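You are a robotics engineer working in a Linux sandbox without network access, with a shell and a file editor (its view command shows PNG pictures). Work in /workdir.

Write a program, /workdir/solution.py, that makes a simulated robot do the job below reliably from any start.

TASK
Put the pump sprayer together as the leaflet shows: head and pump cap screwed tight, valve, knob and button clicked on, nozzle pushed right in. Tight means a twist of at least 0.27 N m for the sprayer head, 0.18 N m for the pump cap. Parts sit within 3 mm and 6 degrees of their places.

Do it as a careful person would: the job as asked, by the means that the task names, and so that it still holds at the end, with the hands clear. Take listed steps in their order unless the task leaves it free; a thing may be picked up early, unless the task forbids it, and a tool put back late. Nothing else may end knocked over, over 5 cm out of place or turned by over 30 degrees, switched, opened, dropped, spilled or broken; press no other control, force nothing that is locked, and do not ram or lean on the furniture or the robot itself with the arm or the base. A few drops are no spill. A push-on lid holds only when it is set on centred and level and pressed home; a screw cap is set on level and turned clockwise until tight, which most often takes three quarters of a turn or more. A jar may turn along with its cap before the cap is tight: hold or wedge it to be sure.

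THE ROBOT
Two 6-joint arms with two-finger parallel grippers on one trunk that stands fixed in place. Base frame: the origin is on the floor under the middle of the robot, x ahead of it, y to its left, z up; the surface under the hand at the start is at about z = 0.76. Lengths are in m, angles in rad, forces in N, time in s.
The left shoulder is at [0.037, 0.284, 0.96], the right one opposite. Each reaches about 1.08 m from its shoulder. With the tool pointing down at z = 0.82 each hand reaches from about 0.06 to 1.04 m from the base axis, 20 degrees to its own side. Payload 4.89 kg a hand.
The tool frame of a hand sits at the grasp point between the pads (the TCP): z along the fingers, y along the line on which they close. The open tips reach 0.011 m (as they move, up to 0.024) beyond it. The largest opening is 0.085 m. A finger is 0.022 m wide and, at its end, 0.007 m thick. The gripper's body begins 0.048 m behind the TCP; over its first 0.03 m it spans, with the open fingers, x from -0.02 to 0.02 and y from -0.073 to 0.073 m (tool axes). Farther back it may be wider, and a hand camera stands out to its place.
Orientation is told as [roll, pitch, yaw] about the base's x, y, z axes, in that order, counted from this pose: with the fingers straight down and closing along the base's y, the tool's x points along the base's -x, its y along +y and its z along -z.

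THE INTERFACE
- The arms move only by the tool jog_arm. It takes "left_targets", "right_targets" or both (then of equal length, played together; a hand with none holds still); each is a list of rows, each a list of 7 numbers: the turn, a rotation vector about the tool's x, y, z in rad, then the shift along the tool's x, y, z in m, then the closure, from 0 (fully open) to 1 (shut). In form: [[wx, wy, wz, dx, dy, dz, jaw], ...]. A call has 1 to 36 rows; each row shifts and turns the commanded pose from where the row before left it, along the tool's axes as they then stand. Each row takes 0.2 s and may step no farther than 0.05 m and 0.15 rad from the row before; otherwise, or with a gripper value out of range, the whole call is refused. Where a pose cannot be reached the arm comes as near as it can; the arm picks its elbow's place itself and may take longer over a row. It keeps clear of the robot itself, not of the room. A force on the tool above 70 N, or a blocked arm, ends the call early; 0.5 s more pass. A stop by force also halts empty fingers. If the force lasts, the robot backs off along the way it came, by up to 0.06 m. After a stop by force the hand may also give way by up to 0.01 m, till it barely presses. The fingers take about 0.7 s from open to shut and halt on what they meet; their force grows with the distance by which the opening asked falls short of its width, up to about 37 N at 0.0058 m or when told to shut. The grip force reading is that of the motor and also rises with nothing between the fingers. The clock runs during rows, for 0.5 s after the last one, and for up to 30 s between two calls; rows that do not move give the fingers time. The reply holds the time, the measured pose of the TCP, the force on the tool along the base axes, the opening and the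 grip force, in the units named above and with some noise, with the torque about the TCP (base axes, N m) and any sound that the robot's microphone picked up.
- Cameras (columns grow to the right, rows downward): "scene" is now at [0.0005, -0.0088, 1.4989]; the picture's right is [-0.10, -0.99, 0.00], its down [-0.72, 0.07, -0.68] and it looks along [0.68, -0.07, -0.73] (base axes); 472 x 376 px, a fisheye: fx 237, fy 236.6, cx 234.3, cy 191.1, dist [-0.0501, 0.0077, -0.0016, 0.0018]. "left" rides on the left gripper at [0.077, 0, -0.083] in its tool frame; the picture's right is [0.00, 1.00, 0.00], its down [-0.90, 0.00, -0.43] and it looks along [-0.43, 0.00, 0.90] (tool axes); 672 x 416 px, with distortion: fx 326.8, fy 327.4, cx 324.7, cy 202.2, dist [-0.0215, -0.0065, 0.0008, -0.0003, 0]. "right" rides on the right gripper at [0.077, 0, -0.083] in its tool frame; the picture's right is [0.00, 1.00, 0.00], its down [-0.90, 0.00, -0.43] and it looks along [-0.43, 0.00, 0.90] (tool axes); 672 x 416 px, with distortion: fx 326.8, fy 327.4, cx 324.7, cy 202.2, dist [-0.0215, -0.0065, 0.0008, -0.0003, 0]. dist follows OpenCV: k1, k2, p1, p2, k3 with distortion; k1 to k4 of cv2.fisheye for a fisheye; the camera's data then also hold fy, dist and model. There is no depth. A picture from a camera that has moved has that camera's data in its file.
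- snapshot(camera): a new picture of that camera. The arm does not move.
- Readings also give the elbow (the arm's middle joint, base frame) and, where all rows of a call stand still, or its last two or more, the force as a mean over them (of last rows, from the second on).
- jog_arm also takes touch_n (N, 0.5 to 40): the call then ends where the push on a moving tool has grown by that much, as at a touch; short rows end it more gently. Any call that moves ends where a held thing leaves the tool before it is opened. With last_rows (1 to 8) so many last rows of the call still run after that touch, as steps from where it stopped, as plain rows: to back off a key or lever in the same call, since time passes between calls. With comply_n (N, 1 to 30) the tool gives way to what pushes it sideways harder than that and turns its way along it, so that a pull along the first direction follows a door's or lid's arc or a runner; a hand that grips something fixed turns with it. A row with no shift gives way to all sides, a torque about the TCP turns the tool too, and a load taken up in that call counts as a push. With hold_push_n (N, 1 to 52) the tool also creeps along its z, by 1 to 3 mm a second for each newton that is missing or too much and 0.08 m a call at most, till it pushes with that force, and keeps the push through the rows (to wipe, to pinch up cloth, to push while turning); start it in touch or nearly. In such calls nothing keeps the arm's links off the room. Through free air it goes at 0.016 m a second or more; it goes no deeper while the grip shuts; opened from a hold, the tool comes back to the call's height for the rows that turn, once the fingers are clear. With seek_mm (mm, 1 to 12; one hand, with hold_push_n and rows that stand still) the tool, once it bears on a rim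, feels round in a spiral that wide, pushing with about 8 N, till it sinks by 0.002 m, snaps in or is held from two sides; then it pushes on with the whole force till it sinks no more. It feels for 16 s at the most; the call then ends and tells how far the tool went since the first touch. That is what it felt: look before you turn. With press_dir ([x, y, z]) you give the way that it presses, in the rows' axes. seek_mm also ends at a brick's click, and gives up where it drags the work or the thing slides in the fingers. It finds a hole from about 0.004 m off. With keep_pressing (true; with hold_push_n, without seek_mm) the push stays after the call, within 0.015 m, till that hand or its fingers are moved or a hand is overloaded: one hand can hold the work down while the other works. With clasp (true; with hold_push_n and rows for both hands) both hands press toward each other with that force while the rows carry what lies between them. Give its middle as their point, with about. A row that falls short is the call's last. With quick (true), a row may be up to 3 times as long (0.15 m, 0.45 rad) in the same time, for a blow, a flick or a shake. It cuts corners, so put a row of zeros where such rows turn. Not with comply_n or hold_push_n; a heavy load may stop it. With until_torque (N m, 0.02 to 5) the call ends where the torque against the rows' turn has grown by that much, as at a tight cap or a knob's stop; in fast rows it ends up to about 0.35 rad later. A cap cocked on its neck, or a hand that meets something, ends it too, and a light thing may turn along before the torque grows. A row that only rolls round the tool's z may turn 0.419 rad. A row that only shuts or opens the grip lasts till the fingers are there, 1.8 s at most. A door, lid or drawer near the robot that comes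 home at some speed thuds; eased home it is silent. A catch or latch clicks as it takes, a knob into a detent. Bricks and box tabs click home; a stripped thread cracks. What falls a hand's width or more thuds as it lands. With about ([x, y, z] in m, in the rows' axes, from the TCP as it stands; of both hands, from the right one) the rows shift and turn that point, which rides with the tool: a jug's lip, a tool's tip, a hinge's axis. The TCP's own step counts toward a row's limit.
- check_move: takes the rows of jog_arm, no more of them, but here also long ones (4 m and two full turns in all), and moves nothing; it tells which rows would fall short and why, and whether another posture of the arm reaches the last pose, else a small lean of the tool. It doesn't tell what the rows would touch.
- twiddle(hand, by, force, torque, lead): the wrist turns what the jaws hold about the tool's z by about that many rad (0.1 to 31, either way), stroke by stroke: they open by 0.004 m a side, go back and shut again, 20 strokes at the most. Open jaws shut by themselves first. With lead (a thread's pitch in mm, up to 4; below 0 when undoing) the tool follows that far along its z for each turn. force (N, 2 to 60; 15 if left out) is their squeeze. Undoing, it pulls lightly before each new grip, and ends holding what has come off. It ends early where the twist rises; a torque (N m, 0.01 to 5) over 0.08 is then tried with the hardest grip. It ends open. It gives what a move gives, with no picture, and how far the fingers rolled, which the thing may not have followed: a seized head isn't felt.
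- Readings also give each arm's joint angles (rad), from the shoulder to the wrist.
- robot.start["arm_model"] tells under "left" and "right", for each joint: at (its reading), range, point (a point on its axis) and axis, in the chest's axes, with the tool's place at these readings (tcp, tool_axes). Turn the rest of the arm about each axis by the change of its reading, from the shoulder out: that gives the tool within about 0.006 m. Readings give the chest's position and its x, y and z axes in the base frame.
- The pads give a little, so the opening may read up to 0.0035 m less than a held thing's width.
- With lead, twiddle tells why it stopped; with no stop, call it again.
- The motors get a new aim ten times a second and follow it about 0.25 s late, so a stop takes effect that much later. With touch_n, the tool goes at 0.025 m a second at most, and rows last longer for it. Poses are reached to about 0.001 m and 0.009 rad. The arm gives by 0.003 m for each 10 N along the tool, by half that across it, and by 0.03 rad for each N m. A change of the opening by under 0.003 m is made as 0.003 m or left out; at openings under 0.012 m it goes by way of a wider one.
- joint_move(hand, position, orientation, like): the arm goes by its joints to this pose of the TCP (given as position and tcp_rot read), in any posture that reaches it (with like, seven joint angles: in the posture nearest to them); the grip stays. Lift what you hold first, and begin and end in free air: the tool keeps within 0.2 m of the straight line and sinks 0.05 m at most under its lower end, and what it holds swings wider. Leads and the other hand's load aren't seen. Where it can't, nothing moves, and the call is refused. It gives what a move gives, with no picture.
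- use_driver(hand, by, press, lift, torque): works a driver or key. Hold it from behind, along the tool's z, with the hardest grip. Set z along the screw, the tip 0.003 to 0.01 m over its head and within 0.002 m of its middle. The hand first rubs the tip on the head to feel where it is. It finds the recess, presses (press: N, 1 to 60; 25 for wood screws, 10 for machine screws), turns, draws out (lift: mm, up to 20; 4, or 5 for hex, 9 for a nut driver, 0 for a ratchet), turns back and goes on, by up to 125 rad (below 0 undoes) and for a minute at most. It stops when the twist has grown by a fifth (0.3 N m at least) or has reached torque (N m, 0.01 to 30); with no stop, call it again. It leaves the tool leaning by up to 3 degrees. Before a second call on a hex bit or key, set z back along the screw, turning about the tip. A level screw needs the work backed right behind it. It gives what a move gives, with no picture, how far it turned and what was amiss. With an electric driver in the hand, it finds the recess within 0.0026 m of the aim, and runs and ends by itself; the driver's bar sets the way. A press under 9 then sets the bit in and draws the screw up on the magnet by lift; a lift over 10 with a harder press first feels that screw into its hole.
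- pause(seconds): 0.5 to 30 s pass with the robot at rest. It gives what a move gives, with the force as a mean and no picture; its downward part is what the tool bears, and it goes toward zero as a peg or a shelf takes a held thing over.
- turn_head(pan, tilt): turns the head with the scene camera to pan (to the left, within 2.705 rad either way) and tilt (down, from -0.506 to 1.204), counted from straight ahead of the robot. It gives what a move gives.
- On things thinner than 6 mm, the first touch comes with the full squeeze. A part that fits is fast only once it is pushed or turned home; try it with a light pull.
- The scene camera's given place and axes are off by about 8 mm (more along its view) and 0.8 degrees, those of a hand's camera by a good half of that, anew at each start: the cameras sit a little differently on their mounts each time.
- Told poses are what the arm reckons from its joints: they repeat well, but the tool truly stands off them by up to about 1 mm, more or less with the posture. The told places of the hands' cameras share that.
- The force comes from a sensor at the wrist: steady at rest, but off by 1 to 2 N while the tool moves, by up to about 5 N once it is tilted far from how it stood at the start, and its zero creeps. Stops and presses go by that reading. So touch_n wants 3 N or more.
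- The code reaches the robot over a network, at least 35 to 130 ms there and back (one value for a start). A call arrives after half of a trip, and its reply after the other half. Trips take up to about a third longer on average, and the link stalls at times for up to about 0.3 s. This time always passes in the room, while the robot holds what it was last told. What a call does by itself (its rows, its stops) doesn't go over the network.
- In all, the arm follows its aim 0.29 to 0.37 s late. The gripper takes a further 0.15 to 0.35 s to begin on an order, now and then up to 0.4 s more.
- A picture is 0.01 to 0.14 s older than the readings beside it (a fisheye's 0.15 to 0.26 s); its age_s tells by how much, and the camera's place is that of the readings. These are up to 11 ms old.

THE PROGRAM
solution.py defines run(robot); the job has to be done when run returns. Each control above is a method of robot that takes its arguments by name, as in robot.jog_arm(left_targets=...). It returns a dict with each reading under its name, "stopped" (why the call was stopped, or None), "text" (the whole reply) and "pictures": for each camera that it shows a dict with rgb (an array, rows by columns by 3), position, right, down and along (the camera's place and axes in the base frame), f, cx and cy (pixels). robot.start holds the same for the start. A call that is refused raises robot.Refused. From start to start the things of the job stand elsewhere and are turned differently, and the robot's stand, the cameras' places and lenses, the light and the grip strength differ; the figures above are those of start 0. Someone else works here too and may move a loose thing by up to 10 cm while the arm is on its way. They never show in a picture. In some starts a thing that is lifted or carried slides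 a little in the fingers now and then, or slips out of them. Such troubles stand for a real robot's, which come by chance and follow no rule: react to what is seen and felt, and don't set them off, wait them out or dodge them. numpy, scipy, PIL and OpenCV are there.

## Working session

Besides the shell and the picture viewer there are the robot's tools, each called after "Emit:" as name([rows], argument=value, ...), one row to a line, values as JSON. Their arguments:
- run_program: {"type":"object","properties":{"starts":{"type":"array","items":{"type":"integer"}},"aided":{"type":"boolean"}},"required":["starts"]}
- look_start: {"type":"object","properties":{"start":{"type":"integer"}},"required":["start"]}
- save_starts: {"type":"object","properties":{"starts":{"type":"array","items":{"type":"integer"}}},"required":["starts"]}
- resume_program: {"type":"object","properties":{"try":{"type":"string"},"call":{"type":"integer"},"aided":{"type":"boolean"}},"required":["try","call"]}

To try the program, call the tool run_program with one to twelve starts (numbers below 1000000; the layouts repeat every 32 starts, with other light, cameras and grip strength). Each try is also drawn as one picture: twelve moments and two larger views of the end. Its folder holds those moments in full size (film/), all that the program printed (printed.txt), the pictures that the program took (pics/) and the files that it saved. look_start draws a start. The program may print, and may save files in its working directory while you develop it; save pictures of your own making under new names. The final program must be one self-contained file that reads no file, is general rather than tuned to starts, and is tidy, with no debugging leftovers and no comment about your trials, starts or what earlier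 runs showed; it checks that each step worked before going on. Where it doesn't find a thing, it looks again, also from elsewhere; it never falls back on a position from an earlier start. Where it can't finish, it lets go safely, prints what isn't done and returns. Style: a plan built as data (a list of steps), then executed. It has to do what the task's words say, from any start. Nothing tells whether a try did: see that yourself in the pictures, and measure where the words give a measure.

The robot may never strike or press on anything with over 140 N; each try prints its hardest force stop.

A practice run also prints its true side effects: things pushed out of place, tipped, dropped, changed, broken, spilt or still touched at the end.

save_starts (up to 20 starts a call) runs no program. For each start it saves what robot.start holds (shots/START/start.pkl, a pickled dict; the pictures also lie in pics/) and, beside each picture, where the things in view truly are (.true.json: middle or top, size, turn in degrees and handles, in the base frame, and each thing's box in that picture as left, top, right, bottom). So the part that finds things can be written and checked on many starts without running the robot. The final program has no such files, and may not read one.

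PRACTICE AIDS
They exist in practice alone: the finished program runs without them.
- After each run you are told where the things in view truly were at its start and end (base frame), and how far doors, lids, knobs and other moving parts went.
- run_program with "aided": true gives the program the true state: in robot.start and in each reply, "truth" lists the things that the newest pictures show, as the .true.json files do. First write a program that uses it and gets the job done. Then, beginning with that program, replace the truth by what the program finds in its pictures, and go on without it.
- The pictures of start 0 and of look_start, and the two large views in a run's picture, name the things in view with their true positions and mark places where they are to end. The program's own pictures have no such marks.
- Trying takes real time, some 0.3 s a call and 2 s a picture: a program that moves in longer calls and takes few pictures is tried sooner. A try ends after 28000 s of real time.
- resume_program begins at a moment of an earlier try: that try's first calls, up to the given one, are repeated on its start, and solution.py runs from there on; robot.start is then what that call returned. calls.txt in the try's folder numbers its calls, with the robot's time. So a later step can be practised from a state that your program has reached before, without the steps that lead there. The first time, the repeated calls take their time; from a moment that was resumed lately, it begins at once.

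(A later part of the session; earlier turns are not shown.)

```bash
        spare = np.min([np.minimum(angle - low, high - angle) for angle, (low, high) in (
            (heading, (-1.7, 1.7)), (lean, self.limits[1]), (bend, (0.3, self.limits[3, 1])),
            (lean + bend - pitch, self.limits[4]), (roll, (-1.3, 1.3)), (spin, self.limits[6]))], axis=0)
        elbow = self.base + upper * (np.sin(lean)[:, None] * out + np.cos(lean)[:, None] * Z)
        inner, outer = self.offsets[0] * across, (self.offsets[1] - self.offsets[3]) * across
        links = np.stack([
            (self.base + inner, elbow + inner), (elbow + inner, elbow + outer + self.offsets[3] * across),
            (elbow + self.offsets[1] * across, knuckle + outer), (knuckle + outer, knuckle + 0.02 * across),
            (knuckle, wrist), (wrist - 0.02 * tools[:, :3, 2], wrist + 0.06 * tools[:, :3, 2])])
        return np.c_[heading, pitch, roll, spin], spare, links.transpose(2, 0, 1, 3)

    LINK_RADII = (0.06, 0.06, 0.047, 0.044, 0.044, 0.044)

    def between(self, start, end, step=0.012):
        """Tool poses on a straight line, turning so that the wrist's joints move evenly."""
        angles = self.posture(np.array([start, end]))[0]
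        length = max(np.linalg.norm(end[:3, 3] - start[:3, 3]), 0.18 * np.linalg.norm(angles[1] - angles[0]))
        return self.blend(start, end, np.linspace(0, 1, 2 + int(length / step)))

    def blend(self, start, end, shares):
        angles = self.posture(np.array([start, end]))[0]
        angles = angles[0] + shares[:, None] * (angles[1] - angles[0])
        tools = np.tile(np.eye(4), (len(shares), 1, 1))
        tools[:, :3, :3] = (Rotation.from_euler('z', angles[:, :1])
                            * Rotation.from_euler('YXZ', angles[:, 1:])).as_matrix() @ DOWN
        tools[:, :3, 3] = start[:3, 3] + shares[:, None] * (end[:3, 3] - start[:3, 3])
        return tools

    def solids(self, tool, gap):
        """The arm and its hand, as something to be hidden by or to keep clear of."""
        found = [solid for shape in gripper(round(gap / MM)) for solid in shape.at(tool)]
        for (start, end), radius in zip(self.posture(tool[None])[2][0], self.LINK_RADII):
            way = unit(end - start) * radius * 0.8
            found += beam(start - way, end + way, radius)
        return found


class Space:
    """Where one arm may go: it knows the obstacles, the other arm and what the hand carries."""

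    def __init__(self, arm, solids, other_solids, gap, load=np.zeros((0, 3))):
        self.arm, self.things, self.other = arm, Shape(solids), Shape(other_solids)
        points, berth = hand_points(round(gap / MM))
        self.points, self.berth = np.vstack([points, load]), np.r_[berth, np.zeros(len(load))]

    def room(self, tools, most=0.02):
        """For each tool pose, the clearance that is left (below zero where it collides or cannot be reached)."""
        _, spare, links = self.arm.posture(tools)
        left = np.full(len(tools), -1.0)
        shares = np.linspace(0, 1, 7)[:, None]
        radii = np.repeat(self.arm.LINK_RADII, len(shares))
        for chunk in np.array_split(np.nonzero(spare > 0.04)[0], 1 + len(tools) // 16):
            if len(chunk):
                hand = (self.points @ tools[chunk, :3, :3].transpose(0, 2, 1) + tools[chunk, None, :3, 3]).reshape(-1, 3)
                limbs = (links[chunk, :, :1] + shares * (links[chunk, :, 1:] - links[chunk, :, :1])).reshape(-1, 3)
                left[chunk] = np.min([
                    (shape.distance(points, most + np.max(berth)).reshape(len(chunk), -1) - berth).min(1)
                    for shape, points, berth in ((self.things, hand, self.berth), (self.things, limbs, radii + 0.01),
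                                                 (self.other, hand, 0.02), (self.other, limbs, radii + 0.025))], axis=0)
        return left

    def passes(self, start, end, margin):
        """Whether the straight way keeps the margin, or near its ends as much as they have."""
        tools = self.arm.between(start, end)
        spin = self.arm.posture(tools)[0][:, 3]
        if np.abs(np.diff(spin)).max() > 1:
            return False
        room = self.room(tools)
        steps = np.arange(len(tools)) * 1.5 * MM - MM
        need = np.minimum(margin, np.minimum(room[0] + steps, room[-1] + steps[::-1]))
        return bool(np.all(room >= np.maximum(need, -0.05)))

    def route(self, start, end, margin=0.015):
        """Way points from start to end: straight if that is free, else over or round the obstacles."""
        if self.passes(start, end, margin):
            return [end]
        low = max(start[2, 3], end[2, 3])
        for height, back in sorted(itertools.product((0, 0.04, 0.09, 0.15, 0.22, 0.3), (0, 0.08, 0.16, 0.26)), key=sum):
            top = [shifted(pose, (-back, 0, low + height - pose[2, 3])) for pose in (start, end)]
            half = self.arm.blend(*top, np.array([0.5]))[0]
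            for stops in ([half], top, [top[0], frame(start[:3, :3], half[:3, 3]), half, top[1]]):
                if (self.room(np.array(stops)).min() > min(margin, 0.005)
                        and all(self.passes(a, b, margin) for a, b in zip([start] + stops, stops + [end]))):
                    return stops + [end]
        return None


class Robot:
    """The robot's controls in terms of tool poses, with its latest readings."""

    def __init__(self, link):
        self.link, self.reading = link, link.start
        chest = np.array(link.start['chest position'])
        self.arms = {hand: Arm(link.start['arm_model'][hand], chest) for hand in HANDS}
        self.cameras = {hand: Camera() for hand in HANDS}
        self.aims = {hand: self.tool(hand) for hand in HANDS}
        self.closures = dict.fromkeys(HANDS, 0.0)

    def tool(self, hand):
        axes = Rotation.from_euler('xyz', self.reading[hand + '_tcp_rot']).as_matrix() @ DOWN
        return frame(axes, self.reading[hand + '_position'])

    def gap(self, hand):
        return float(np.clip(self.reading[hand + '_finger_gap'], 0, FULL_GAP))

    def force(self, hand):
        return np.array(self.reading[hand + '_ft_force'])

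    def torque(self, hand):
        return np.array(self.reading[hand + '_ft_torque'])

    def solids(self, hand):
        return self.arms[hand].solids(self.tool(hand), self.gap(hand))

    def picture(self, hand):
        picture = self.link.snapshot(camera=hand)['pictures'][hand]
        return View(picture, hand, self.cameras[hand], {h: self.tool(h) for h in HANDS},
                    self.solids('left') + self.solids('right'))

    def follow(self, hand, poses, **options):
        """Lead the tool through the poses, one row each. Tells why it was stopped, if it was."""
        for first in range(0, len(poses), 36):
            rows, aim = [], self.aims[hand]
            for pose in poses[first:first + 36]:
                step, aim = inverse(aim) @ pose, pose
                rows.append([*np.round(np.r_[turn_of(step[:3, :3]), step[:3, 3]], 7).tolist(), self.closures[hand]])
            self.reading = self.link.jog_arm(**{hand + '_targets': rows}, **options)
            miss = difference(self.tool(hand), aim)
            arrived = np.linalg.norm(miss[3:]) < 1.5 * MM and np.linalg.norm(miss[:3]) < 0.015
            plain = arrived and not self.reading['stopped'] and 'hold_push_n' not in options
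            self.aims[hand] = nudged(aim, 0.25 * miss) if plain else self.tool(hand)
            if self.reading['stopped']:
                return self.reading['stopped']
        return None

    def glide(self, hand, stops, speed=0.2, **options):
        """Go through the way points on straight lines, easing into each."""
        arm, poses, start = self.arms[hand], [], self.aims[hand]
        for end in stops:
            fine = arm.between(start, end, 0.004)
            turns = Rotation.from_matrix(fine[:-1, :3, :3].transpose(0, 2, 1) @ fine[1:, :3, :3]).magnitude()
            rows = max(np.linalg.norm(end[:3, 3] - start[:3, 3]) / (0.2 * speed), turns.max() * len(turns) / 0.135)
            ramp = np.minimum(1, np.minimum(*(np.arange(1, math.ceil(rows) + 2)[::s] / 2 for s in (1, -1))))
            poses += list(arm.blend(start, end, np.cumsum(ramp) / ramp.sum())) + [end]
            start = end
        return self.follow(hand, poses, **options)

    def open_to(self, hand, gap):
        """Set the fingers' opening; at zero they shut with their whole force."""
        self.closures[hand] = float(np.clip(1 - gap / FULL_GAP, 0, 1))
        self.follow(hand, [self.aims[hand]] * 2)
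E
cat > src/e_bench.py <<'E'
from d_arm import *


# ---------------------------------------------------------------- the bench

SIDE = {'left': 1, 'right': -1}
OTHER = {'left': 'right', 'right': 'left'}

# Survey pictures of each hand: (x, y) looked at on its half of the board, distance, tilt of the view, its bearing.
SURVEY = (((0, 0.22), 0.36, 0.0, 0.0), ((0.02, 0.14), 0.33, 0.75, 0.0), ((0, 0.16), 0.33, 0.45, -1.5),
          ((0.03, 0.2), 0.36, 0.2, 2.6), ((0, 0.2), 0.34, 0.2, 1.3))


def viewpoint(target, distance, tilt, bearing):
    """The tool pose whose camera sees the target clear of the fingers, `tilt` off the vertical, toward `bearing`."""
    axes = level(bearing, 0.3 - tilt)
    way = turn(Z * bearing) @ (X * math.sin(tilt) - Z * math.cos(tilt))
    return frame(axes, target - distance * way - axes @ CAMERA[:3, 3])


def find_board(views):
    """The board's pose, roughly: where a rectangle of its size is most surely greener than what is round it."""
    cell, half = 4 * MM, np.array([0.125, 0.38])
    grid = np.stack(np.meshgrid(np.arange(0.25, 1.15, cell), np.arange(-0.8, 0.8, cell), [BOARD_HEIGHT],
                                indexing='ij'), -1)[:, :, 0]
    found = []
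    for yaw in np.radians(np.arange(-12, 13, 2)):
        points, steps = (grid - grid.mean((0, 1))) @ turn(Z * yaw).T + grid.mean((0, 1)), 0
        for view in views:
            pixels = view.project(points)
            red = np.where(view.covers(pixels), sample(view.tint(), pixels)[..., 0], np.nan)
            steps = steps + np.nan_to_num(np.clip([np.roll(red, -2, k) - np.roll(red, 2, k) for k in (0, 1)], -0.2, 0.2))
        n = np.round(half / cell).astype(int)
        long, short = cv2.blur(steps[0], (2 * n[1], 1)), cv2.blur(steps[1], (1, 2 * n[0]))
        score = (np.roll(long, -n[0], 0) - np.roll(long, n[0], 0) + np.roll(short, -n[1], 1) - np.roll(short, n[1], 1))
        found.append((score.max(), frame(turn(Z * yaw), points[np.unravel_index(score.argmax(), score.shape)])))
    return max(found, key=lambda pair: pair[0])


class Bench:
    """What is known of the bench and the things on it, and the moves that keep clear of them."""

    def __init__(self, robot):
        self.robot, self.bodies, self.views = robot, {}, []

    def obstacles(self, without=()):
        """The solids of all that is not in a hand."""
        if 'board' not in self.bodies:
            return box((300, 1500), (-900, 900), (700, 940)) + box((850, 1500), (-900, 900), (940, 1040))
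        board = self.bodies['board'].pose
        solids = GROUND.at(board) + ROOM.at(board)
        for name, body in self.bodies.items():
            if name not in without and not body.hand:
                solids += (EASEL if name == 'leaflet' else body.shape).at(body.pose)
        return solids

    def space(self, hand, gap=None, without=(), load=None, alone=False):
        """The free space of an arm; `alone` takes the other arm to be parked."""
        robot, other = self.robot, OTHER[hand]
        held = [body for body in self.bodies.values() if body.hand == hand]
        if load is None:
            load = np.vstack([apply(body.pose, body.shape.skin(5 * MM)) for body in held] + [np.zeros((0, 3))])
        other_solids = robot.arms[other].solids(self.parking(other), FULL_GAP) if alone else robot.solids(other)
        other_solids += [solid for body in self.bodies.values() if body.hand == other and not alone
                         for solid in body.shape.at(robot.tool(other) @ body.pose)]
        return Space(robot.arms[hand], self.obstacles(without), other_solids,
                     robot.gap(hand) if gap is None else gap, load)

    @staticmethod
    def parking(hand):
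        return frame(level(), (0.38, 0.42 * SIDE[hand], 1.12))

    def park(self, hand):
        if np.linalg.norm(difference(self.robot.tool(hand), self.parking(hand))) > 0.02:
            self.travel(hand, self.parking(hand))

    def travel(self, hand, goal, speed=0.2):
        """Go to a pose through free air, parking the other arm if it is in the way."""
        stops = self.space(hand).route(self.robot.aims[hand], goal)
        if stops is None and goal[1, 3] != self.parking(hand)[1, 3]:
            self.park(OTHER[hand])
            stops = self.space(hand).route(self.robot.aims[hand], goal)
        if stops is None:
            raise Trouble(f'no free way for the {hand} arm')
        stopped = self.robot.glide(hand, stops, speed)
        if stopped or np.linalg.norm(difference(self.robot.tool(hand), goal)[3:]) > 5 * MM:
            raise Trouble(f'the {hand} arm did not arrive: {stopped}')

    def look_from(self, hand, goals):
        """A picture from the first of these poses that is free, or None."""
        goals = np.array(goals)
        for goal in goals[self.space(hand, alone=True).room(goals) > 0.012]:
            self.travel(hand, goal)
            return self.robot.picture(hand)
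        return None

    def survey(self):
        """Find the board and the tank, and learn how the cameras sit and how they show colours."""
        views = [self.look_from(hand, [frame(level(), (0.56, 0.24 * SIDE[hand], 1.17))]) for hand in HANDS]
        score, pose = find_board(views)
        board = self.bodies['board'] = Body(BOARD, pose)
        tank = self.bodies['tank'] = Body(TANK, pose @ TANK_PLACE)
        self.bodies['leaflet'] = Body(LEAFLET, pose @ place(125, -360, -8))
        for hand in HANDS:
            self.park(OTHER[hand])
            for (x, y), distance, tilt, bearing in SURVEY:
                target = apply(pose, (x, y * SIDE[hand], 0))
                views.append(self.look_from(hand, [
                    viewpoint(target, distance + more, tilt * less, bearing * SIDE[hand] * less)
                    for less in (1, 0.8, 0.6) for more in (0, 0.03, 0.06)]))
        self.views = [view for view in views if view]
        return score
E
cat > dev/rec.py <<'E'
"""Recording wrapper for development."""
import pickle,time,sys,numpy as np
np.set_printoptions(precision=2,suppress=True,linewidth=200)
class Rec:
    def __init__(s,link,verbose=False):
        s._l=link; s.start=link.start; s.Refused=link.Refused; s.n=0; s.verbose=verbose; s.f=open('rec.pkl','wb'); pickle.dump(('start',{},link.start),s.f); s.last=link.start
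    def __getattr__(s,name):
        if name.startswith('_'): raise AttributeError(name)
        def call(**k):
            r=getattr(s._l,name)(**k); s.n+=1; s.last=r
            pickle.dump((name,k,r),s.f); s.f.flush()
            return r
        return call
def load(path):
    out=[]
    with open(path,'rb') as f:
        while True:
            try: out.append(pickle.load(f))
            except EOFError: return out
class Replay:
    class Refused(Exception): pass
    def __init__(s,path):
        s.log=load(path); s.start=s.log[0][2]; s.n=0; s.last=s.start
    def __getattr__(s,name):
        if name.startswith('_'): raise AttributeError(name)
        def call(**k):
            s.n+=1
            if s.n>=len(s.log): raise EOFError('end of record')
            assert s.log[s.n][0]==name,(s.n,name,s.log[s.n][0])
            s.last=s.log[s.n][2]; return s.last
        return call
E
cat > solution.py <<'E'
import sys,time
sys.path[:0]=['/workdir/src','/workdir/dev']
from e_bench import *
from rec import Rec
import pickle
def run(link):
    link=Rec(link); t=time.process_time()
    b=Bench(Robot(link)); sc=b.survey()
    print(round(sc,2),b.bodies['board'].pose[:3,3]*1000,turn_of(b.bodies['board'].pose[:3,:3])[2],len(b.views),'cpu',time.process_time()-t)
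    T={}
    import rec
    for _,_,r in rec.load('rec.pkl'):
        for th in r.get('truth',[]): T[th['name']]=th
    pickle.dump((b,T),open('survey.pkl','wb')) if False else None
    for v in b.views: v.rgb=v.rgb.astype(np.uint8); v.maps={}
    pickle.dump((b.views,b.bodies['board'].pose,T,link.start),open('survey.pkl','wb'))
E
cat > dev/t_ik.py <<'E'
import sys; sys.path[:0]=['/workdir/src','/workdir/dev']
from e_bench import *
import pickle,time
np.set_printoptions(precision=3,suppress=True)
class L: pass
for s in (0,1):
    l=L(); l.start=pickle.load(open(f'shots/{s}/start.pkl','rb')); r=Robot(l); b=Bench(r)
    for h in HANDS:
        a,sp,li=r.arms[h].posture(r.tool(h)[None]); print(h,a,sp,l.start[h+'_joint angles'],li[0,2,0],l.start[h+'_elbow'])
        t=time.time(); print(b.space(h).route(r.tool(h),frame(level(2,-.5),(.56,.24*SIDE[h],1.17))) is not None,time.time()-t)
print(r.arms['left'].lengths,r.arms['left'].offsets,r.arms['right'].offsets,r.arms['left'].hand_length,len(hand_points(40)[0]))
for s in range(0,32,3):
    l=L(); l.start=pickle.load(open(f'shots/{s}/start.pkl','rb')); r=Robot(l)
    vs=[View(l.start['pictures'][h],h,r.cameras[h],{},[]) for h in HANDS]; t=time.time(); sc,p=find_board(vs); print(s,round(sc,2),p[:3,3],round(turn_of(p[:3,:3])[2],3),round(time.time()-t,2))
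E
python3 dev/t_ik.py
```

```text
left [[-0.169  0.    -0.     0.169]] [1.101] [0.169, 0.25, 0.0, 1.401, 1.651, 1.571, 0.168] [0.162 0.396 1.372] [0.1621, 0.3949, 1.3719]
True 0.015290975570678711
right [[-0.001 -0.002  0.002 -0.001]] [1.229] [0.0, 0.072, 0.0, 1.529, 1.602, 1.569, 0.0] [ 0.09  -0.413  1.384] [0.09, -0.413, 1.3841]
True 0.00851750373840332
left [[ 0.121  0.    -0.    -0.119]] [1.118] [-0.12, 0.15, 0.0, 1.419, 1.569, 1.571, -0.119] [0.124 0.421 1.38 ] [0.1241, 0.4209, 1.3802]
True 0.008974552154541016
right [[ 0.221  0.    -0.    -0.221]] [1.252] [0.222, 0.052, 0.0, 1.552, 1.604, 1.571, 0.222] [ 0.08  -0.408  1.384] [0.08, -0.4081, 1.3842]
True 0.00821828842163086
[0.425 0.392 0.1  ] [-0.138 -0.007 -0.134 -0.134] [0.138 0.007 0.134 0.134] 0.24203976 920
0 0.6 [ 0.634 -0.052  0.768] 0.0 0.29
3 0.73 [ 0.582 -0.052  0.768] 0.0 0.28
6 0.65 [0.638 0.    0.768] 0.0 0.28
9 0.78 [0.746 0.    0.768] 0.0 0.28
12 0.8 [0.694 0.004 0.768] 0.0 0.28
15 0.69 [ 0.59  -0.048  0.768] 0.0 0.27
18 0.83 [ 0.634 -0.052  0.768] 0.0 0.26
21 0.85 [ 0.794 -0.104  0.768] 0.0 0.27
24 0.85 [ 0.734 -0.048  0.768] 0.0 0.27
27 0.75 [0.738 0.048 0.768] 0.0 0.27
30 0.78 [0.69  0.    0.768] 0.0 0.26
```

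```bash
cd /workdir; ls; ls src dev runs; wc -l src/*.py; cat solution.py
```

```text
dev
pics
runs
shots
solution.py
src
start0
dev:
__pycache__
dimfit.py
dimfit_models.py
flip.py
grip_rect.py
mlib.py
mont.py
old_view.py
p4.pkl
rec.py
refit.py
refit2.py
refit3.py
t_ik.py
tab.py
zoom.py

runs:
002_start1
004_start0
005_start0
006_start4
007_start4
008_start4

src:
a_geom.py
b_models.py
b_view.py
c_view.py
d_arm.py
e_bench.py
  242 src/a_geom.py
  106 src/b_models.py
   44 src/b_view.py
  213 src/c_view.py
  195 src/d_arm.py
  112 src/e_bench.py
  912 total
import sys,time
sys.path[:0]=['/workdir/src','/workdir/dev']
from e_bench import *
from rec import Rec
import pickle
def run(link):
    link=Rec(link); t=time.process_time()
    b=Bench(Robot(link)); sc=b.survey()
    print(round(sc,2),b.bodies['board'].pose[:3,3]*1000,turn_of(b.bodies['board'].pose[:3,:3])[2],len(b.views),'cpu',time.process_time()-t)
    T={}
    import rec
    for _,_,r in rec.load('rec.pkl'):
        for th in r.get('truth',[]): T[th['name']]=th
    pickle.dump((b,T),open('survey.pkl','wb')) if False else None
    for v in b.views: v.rgb=v.rgb.astype(np.uint8); v.maps={}
    pickle.dump((b.views,b.bodies['board'].pose,T,link.start),open('survey.pkl','wb'))
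```

```bash
cd /workdir; cat src/a_geom.py src/b_models.py
```

```text
import functools
import itertools
import math
from dataclasses import dataclass, field

import cv2
import numpy as np
from scipy.linalg import block_diag
from scipy.spatial.transform import Rotation

MM = 0.001
QUARTER = math.pi / 2
X, Y, Z = np.eye(3)
HANDS = ('left', 'right')


# ---------------------------------------------------------------- frames

def unit(v):
    return v / np.maximum(np.linalg.norm(v, axis=-1, keepdims=True), 1e-12)


def turn(vector):
    """The rotation matrix of a rotation vector."""
    return cv2.Rodrigues(np.asarray(vector, float))[0]


def turn_of(matrix):
    """The rotation vector of a rotation matrix."""
    return Rotation.from_matrix(matrix).as_rotvec()


def frame(rotation=None, origin=(0, 0, 0)):
    pose = np.eye(4)
    if rotation is not None:
        pose[:3, :3] = rotation
    pose[:3, 3] = origin
    return pose


def inverse(pose):
    return frame(pose[:3, :3].T, -pose[:3, :3].T @ pose[:3, 3])


def apply(pose, points):
    return np.asarray(points) @ pose[:3, :3].T + pose[:3, 3]


def shifted(pose, by):
    return frame(pose[:3, :3], pose[:3, 3] + by)


def nudged(pose, step):
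    """The pose turned about its origin by step[:3] and shifted by step[3:], in the outer axes."""
    return frame(turn(step[:3]) @ pose[:3, :3], pose[:3, 3] + step[3:])


def difference(a, b):
    """The step with which nudged() takes b to a."""
    return np.r_[turn_of(a[:3, :3] @ b[:3, :3].T), a[:3, 3] - b[:3, 3]]


def swing(a, b):
    """The least rotation that takes direction a to direction b."""
    axis = np.cross(a, b)
    return turn(unit(axis) * math.atan2(np.linalg.norm(axis), a @ b))


# ---------------------------------------------------------------- shapes

@dataclass
class Solid:
    """A box (half sizes x, y, z) or a cone along its z (lower radius, upper radius, half height).

    A marked solid is only a line to be seen: it hides nothing and is in nobody's way.
    """
    is_box: bool
    pose: np.ndarray
    size: tuple
    marked: bool = False


def box(x, y, z, at=np.eye(4), marked=False):
    """A box from its three spans in mm."""
    spans = np.array([x, y, z]) * MM
    return [Solid(True, at @ frame(origin=spans.mean(1)), np.abs(spans[:, 1] - spans[:, 0]) / 2, marked)]


def beam(start, end, radius):
    """A round bar between two points."""
    way = end - start
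    return [Solid(False, frame(swing(Z, unit(way + 1e-9)), start + way / 2), (radius, radius, np.linalg.norm(way) / 2))]


def lathe(*profile, at=np.eye(4)):
    """A turned body from its outline, given as (height, radius) in mm."""
    outline = np.array(profile) * MM
    return [Solid(False, at @ frame(origin=Z * (a[0] + b[0]) / 2), (a[1], b[1], (b[0] - a[0]) / 2))
            for a, b in zip(outline, outline[1:]) if b[0] > a[0]]


def hole(height, radius, at=np.eye(4)):
    """The mouth of a bore: a disc whose rim shows as an edge inside the outline."""
    return [Solid(False, at @ frame(origin=Z * height * MM), (radius * MM, radius * MM, 1e-5), True)]


def place(x=0, y=0, z=0, rotation=(0, 0, 0)):
    return frame(turn(rotation), np.array([x, y, z]) * MM)


class Shape:
    """A union of solids that rays can be cast at and distances be measured to."""

    def __init__(self, solids):
        self.solids = solids
        self.is_box = np.array([s.is_box for s in solids], bool)
        self.marked = np.array([s.marked for s in solids], bool)
        self.size = np.array([s.size for s in solids], float).reshape(-1, 3)
        poses = np.array([s.pose for s in solids]).reshape(-1, 4, 4)
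        self.axes, self.centre = poses[:, :3, :3], poses[:, :3, 3]
        widest = self.size[:, :2].max(1)
        self.bound = np.where(self.is_box, np.linalg.norm(self.size, axis=1), np.hypot(widest, self.size[:, 2]))
        half = np.where(self.is_box[:, None], self.size, np.c_[widest, widest, self.size[:, 2]])
        self.extent = np.einsum('nij,nj->ni', np.abs(self.axes), half)
        self._creases = {}

    def at(self, pose):
        return [Solid(s.is_box, pose @ s.pose, s.size, s.marked) for s in self.solids]

    def local(self, index, vectors):
        return np.einsum('nij,ni->nj', self.axes[index], vectors)

    def outer(self, index, vectors):
        return np.einsum('nij,nj->ni', self.axes[index], vectors)

    def cast(self, eye, rays, shrink=0.0):
        """How far each unit ray goes before it meets the shape (inf if it misses)."""
        to = self.centre - eye
        along = rays @ to.T
        ray, index = np.nonzero((np.sum(to * to, 1) - along ** 2 < self.bound ** 2)
                                & (along > -self.bound) & ~self.marked)
        start, way = self.local(index, -to[index]), self.local(index, rays[ray])
        way = np.where(np.abs(way) < 1e-9, 1e-9, way)
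        size, is_box = self.size[index] - shrink, self.is_box[index]
        half = np.where(is_box[:, None], size, np.c_[np.ones((len(size), 2)), self.size[index, 2]])
        a, b = (-half - start) / way, (half - start) / way
        enter, leave = np.minimum(a, b).max(1), np.maximum(a, b).min(1)
        slope = (size[:, 1] - size[:, 0]) / (2 * half[:, 2])
        radius = size[:, :2].mean(1) + slope * start[:, 2]
        growth = slope * way[:, 2]
        qa = way[:, 0] ** 2 + way[:, 1] ** 2 - growth ** 2
        qa = np.where(np.abs(qa) < 1e-12, 1e-12, qa)
        qb = start[:, 0] * way[:, 0] + start[:, 1] * way[:, 1] - radius * growth
        square = qb ** 2 - qa * (start[:, 0] ** 2 + start[:, 1] ** 2 - radius ** 2)
        root = np.sqrt(np.maximum(square, 0))
        first, second = (-qb - root) / qa, (-qb + root) / qa
        first = np.where((qa < 0) & (growth < 0), -np.inf, first)
        second = np.where((qa < 0) & (growth > 0), np.inf, second)
        enter = np.where(is_box, enter, np.maximum(enter, first))
        leave = np.where(is_box, leave, np.minimum(leave, second))
        met = (enter < leave) & (leave > 0) & (is_box | (square > 0))
        reach = np.full(len(rays), np.inf)
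        np.minimum.at(reach, ray[met], enter[met])
        return reach

    def distance(self, points, most=0.05):
        """The signed distance of each point from the shape, cut off at `most`."""
        gap = np.full(len(points), most)
        near = np.nonzero(np.all((self.centre + self.extent + most > points.min(0))
                                 & (self.centre - self.extent - most < points.max(0)), 1) & ~self.marked)[0]
        inside = np.ones((len(points), len(near)), bool)
        for k in range(3):
            inside &= np.abs(points[:, k, None] - self.centre[near, k]) < self.extent[near, k] + most
        point, index = np.nonzero(inside)
        index = near[index]
        p, size = self.local(index, points[point] - self.centre[index]), self.size[index]
        over = np.abs(p) - size
        cone = ~self.is_box[index]
        slope = (size[cone, 1] - size[cone, 0]) / (2 * size[cone, 2])
        radius = size[cone, :2].mean(1) + slope * np.clip(p[cone, 2], -size[cone, 2], size[cone, 2])
        over[cone, 0] = (np.hypot(p[cone, 0], p[cone, 1]) - radius) / np.hypot(1, slope)
        over[cone, 1] = -1
        np.minimum.at(gap, point, np.linalg.norm(np.maximum(over, 0), axis=1) + np.minimum(over.max(1), 0))
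        return gap

    def surface(self, index, spots):
        """Points from their solids' own coordinates: -1..1 on a box; cosine, sine, -1..1 on a cone."""
        size = self.size[index]
        radius = size[:, :2].mean(1) + spots[:, 2] * (size[:, 1] - size[:, 0]) / 2
        scale = np.where(self.is_box[index, None], size, np.c_[radius, radius, size[:, 2]])
        return self.centre[index] + self.outer(index, spots * scale)

    def creases(self, spacing):
        """Spots along the boxes' edges and the cones' rims: (solid, spot, tangent)."""
        if spacing not in self._creases:
            rows = []
            for i, solid in enumerate(self.solids):
                if solid.is_box:
                    for k in range(3):
                        for s in spread(2 * solid.size[k] / spacing, 60) if solid.size[k] else ():
                            rows += [(i, *np.roll((s, a, b), k), *np.eye(3)[k]) for a in (-1, 1) for b in (-1, 1)
                                     if not solid.marked or np.roll((s, a, b), k)[2] > 0]
                    continue
                for end in (1,) if solid.marked else (-1, 1):
                    for a in math.pi * spread(max(12, 2 * math.pi * solid.size[end > 0] / spacing), 80):
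                        rows.append((i, math.cos(a), math.sin(a), end, -math.sin(a), math.cos(a), 0))
            rows = np.array(rows)
            self._creases[spacing] = rows[:, 0].astype(int), rows[:, 1:4], rows[:, 4:]
        return self._creases[spacing]

    def skin(self, spacing):
        """Points spread over the solids' surfaces."""
        rows = []
        for i in np.nonzero(~self.marked)[0]:
            steps = [np.linspace(-1, 1, 1 + math.ceil(2 * half / spacing)) for half in self.size[i]]
            if self.is_box[i]:
                rows += [(i, *spot) for spot in itertools.product(*steps) if max(np.abs(spot)) == 1]
            else:
                around = math.pi * spread(max(8, 2 * math.pi * max(self.size[i, :2]) / spacing), 48)
                rows += [(i, math.cos(a), math.sin(a), h) for a in around for h in steps[2]]
        rows = np.array(rows)
        return self.surface(rows[:, 0].astype(int), rows[:, 1:])

    def limbs(self, eye, spacing):
        """Spots along the lines where the cones curve away from the eye: (solid, spot, tangent)."""
        rows = []
        for i in np.nonzero(~self.is_box & ~self.marked)[0]:
            (low, high, half), e = self.size[i], (eye - self.centre[i]) @ self.axes[i]
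            slope = (high - low) / (2 * half)
            cosine = ((low + high) / 2 + slope * e[2]) / max(math.hypot(e[0], e[1]), 1e-9)
            if abs(cosine) < 1:
                for a in math.atan2(e[1], e[0]) + np.array([-1, 1]) * math.acos(cosine):
                    c, s = math.cos(a), math.sin(a)
                    rows += [(i, c, s, h, slope * c, slope * s, 1) for h in spread(2 * half / spacing, 60)]
        rows = np.array(rows).reshape(-1, 7)
        return rows[:, 0].astype(int), rows[:, 1:4], unit(rows[:, 4:])


def spread(count, most):
    """About `count` values, evenly spread within -1..1."""
    count = int(np.clip(round(count), 1, most))
    return (np.arange(count) + 0.5) * 2 / count - 1
from a_geom import *


# ---------------------------------------------------------------- the things, measured in mm

def sides(make):
    """What `make` gives for both signs."""
    return make(-1) + make(1)


# The work board: origin in the middle of its top, x away from the robot, y along it.
BOARD_HEIGHT = 0.768
TANK_PLACE, POST_PLACE = place(45.3), place(56, -210.4)
ROD_PLACE, NOZZLE_PLACE = place(60.2, 310), place(-51.3, 276, 18.1, (-QUARTER, 0, 0))
GANTRY, VALVE_BLOCK = place(60.1, 200), place(-49.8, 149.9)
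BOARD = Shape(
    box((-125, 125), (-380, 380), (0, 0), marked=True)
    + lathe((0, 24.3), (50, 24.3), at=POST_PLACE)
    + sides(lambda s: box((s * 52.8, s * 60.8), (-42, 42), (0, 12.3), TANK_PLACE)
            + box((-42, 42), (s * 52.8, s * 60.8), (0, 12.3), TANK_PLACE)
            + box((-19.8, 19.8), (s * 32.1, s * 39.9), (0, 95.5), GANTRY))
    + box((-19.8, 19.8), (-39.9, 39.9), (95.5, 105.4), GANTRY) + hole(105.4, 12.8, GANTRY)
    + lathe((0, 13.7), (10.3, 13.7), at=GANTRY)
    + box((-13.5, 13.5), (-13.5, 13.5), (0, 12.1), VALVE_BLOCK) + hole(12.1, 4.5, VALVE_BLOCK)
    + box((-19.3, 19.3), (-19.3, 19.3), (0, 22.3), ROD_PLACE) + hole(22.3, 10.3, ROD_PLACE)
    + [solid for y in (279.8, 302.8)
       for solid in box((-18, 18), (-3, 3), (0, 10), place(-49.8, y))
       + sides(lambda s: box((s * 9.7, s * 18), (-3, 3), (10, 17.5), place(-49.8, y)))])

# What carries the parts, and what the arms keep away from, in the board's frame.
GROUND = Shape(box((-125, 125), (-380, 380), (-20, 0)) + box((-150, 560), (-600, 600), (-60, -8)))
ROOM = Shape(box((145, 515), (-125, 155), (-8, 18))          # tray
             + box((380, 520), (10, 140), (0, 260))          # spray bottle
             + box((430, 600), (220, 440), (0, 320))         # vase
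             + box((490, 700), (-900, 700), (-100, 1500))    # curtain
             + box((-70, 700), (600, 1000), (-700, 1500)))   # wardrobe

# The leaflet's easel: origin in the middle of its front foot.
LEAFLET = Shape(box((0, 3), (-210, 210), (0, 292), place(rotation=(0, 0.436, 0))))
EASEL = Shape(box((0, 60), (-215, 215), (0, 297), place(-2, rotation=(0, 0.436, 0))))

BOSS = place(-40)
TANK = Shape(box((-51.3, 51.3), (-51.3, 51.3), (0, 5.2))
             + lathe((5.2, 50.2), (95.5, 50.2), (98.6, 49.6), (114, 24.7), (145.4, 24.7)) + hole(145.4, 21.2)
             + lathe((100, 7.9), (117.4, 7.9), at=BOSS) + hole(117.4, 4.2, BOSS))

# A part's z is the axis on which it is put on, and points out of its seat.
SPOUT, PIN = place(z=28.9, rotation=(-QUARTER, 0, 0)), place(y=-55.1)
VALVE = Shape(lathe((-8.2, 3.2), (-7.2, 4), (0, 4), (0, 7.9), (11.1, 7.9)))
HEAD = Shape(lathe((0, 29.3), (15.8, 29.3), (15.8, 26.8), (39.2, 26.8), (39.2, 16.5), (50.5, 16.5)) + hole(50.5, 12.3)
             + lathe((20, 8.7), (55.7, 8.7), at=SPOUT) + hole(55.7, 5, SPOUT)
             + box((-9.5, 9.5), (-79.7, -20), (20.5, 36.6)) + box((-8.8, 8.8), (-79.7, -62.9), (-41.2, 20.5))
             + lathe((36.6, 2.8), (45, 2.8), at=PIN))
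BARREL = Shape(lathe((-178.2, 5.8), (-169.7, 5.8), (-169.7, 3.1), (-108.5, 3.1), (-108.5, 3.8), (-99, 12.1),
                     (-9.5, 12.1), (-9.5, 16), (0, 16)) + hole(0, 12.2))
ROD = Shape(lathe((0, 9.5), (8, 9.5), (8, 3.9), (135, 3.9)))
CAP = Shape(lathe((0, 21.3), (23.8, 21.3)) + hole(23.8, 4.2))
KNOB = Shape(lathe((0, 8.5), (10.5, 8.5), (10.5, 13.3), (15.1, 21), (25, 21), (30, 15.2)))
BUTTON = Shape(lathe((0, 9.5), (13.2, 9.5), (14.7, 6)))
NOZZLE = Shape(lathe((-25.9, 3.8), (-24.9, 4.8), (0, 4.8), (0, 8), (29.7, 8), (39, 2.9)))


# ---------------------------------------------------------------- the gripper, in the tool's frame

FULL_GAP = 0.085
CAMERA = frame(np.array([[0, -0.9027, -0.4303], [1, 0, 0], [0, -0.4303, 0.9027]]), (0.077, 0, -0.083))
PAD_LENGTH, PAD_WIDTH = 37.5 * MM, 22 * MM


def tip_of(gap):
    """How far the finger tips reach beyond the tool's origin: they swing on links."""
    return math.sqrt((57.5 * MM) ** 2 - (gap / 2 - 5.7 * MM) ** 2) - 33.5 * MM


def link(start, end, width, thickness):
    """A flat link between two (y, z) points."""
    angle = math.atan2(end[0] - start[0], end[1] - start[1])
    return box((-width / 2, width / 2), (-thickness / 2, thickness / 2), (-5, math.dist(start, end) + 5),
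               place(0, *start, (-angle, 0, 0)))


@functools.cache
def gripper(gap_mm):
    """The shapes of the fingers and of the rest of the hand, at this opening."""
    half, tip = gap_mm / 2, tip_of(gap_mm * MM) / MM
    fingers = sides(lambda s: box((-11, 11), (s * half, s * (half + 7.5)), (tip - 37.5, tip))
                    + box((-11, 11), (s * (half + 7.5), s * (half + 13.5)), (tip - 37.5, tip - 5.5)))
    elbow = (56 + half * 0.15, -66 - half * 0.48)
    rest = sides(lambda s: box((-15, 15), (s * half, s * (half + 30)), (tip - 54, tip - 41))
                 + link((s * 13.2, -77.5), (s * (half + 7.5), tip - 44.5), 39, 12)
                 + link((s * elbow[0], elbow[1]), (s * (half + 24), tip - 49), 30, 14)
                 + link((s * 30, -84), (s * elbow[0], elbow[1]), 20, 14))
    rest += (box((-19, 19), (-24, 24), (-102, -49)) + box((-19, 19), (-40, 40), (-102, -66))
             + lathe((-205, 38), (-101, 38)) + box((-57, -35), (-16, 16), (-122, -82))
             + box((-21, 21), (-19, 19), (-26, -2), CAMERA) + box((35, 72), (-10, 10), (-126, -103)))
    return Shape(fingers), Shape(rest)


@functools.cache
def hand_points(gap_mm):
    """Points on the hand, and the berth that each needs."""
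    fingers, rest = gripper(gap_mm)
    near, far = fingers.skin(5.6 * MM), rest.skin(14 * MM)
    near, far = near[fingers.distance(near) > -1e-4], far[rest.distance(far) > -1e-3]
    far = far[np.unique(np.round(far / (9 * MM)), axis=0, return_index=True)[1]]
    return np.vstack([near, far]), np.r_[np.zeros(len(near)), np.where(far[:, 2] > -0.06, 3 * MM, 6 * MM)]
```

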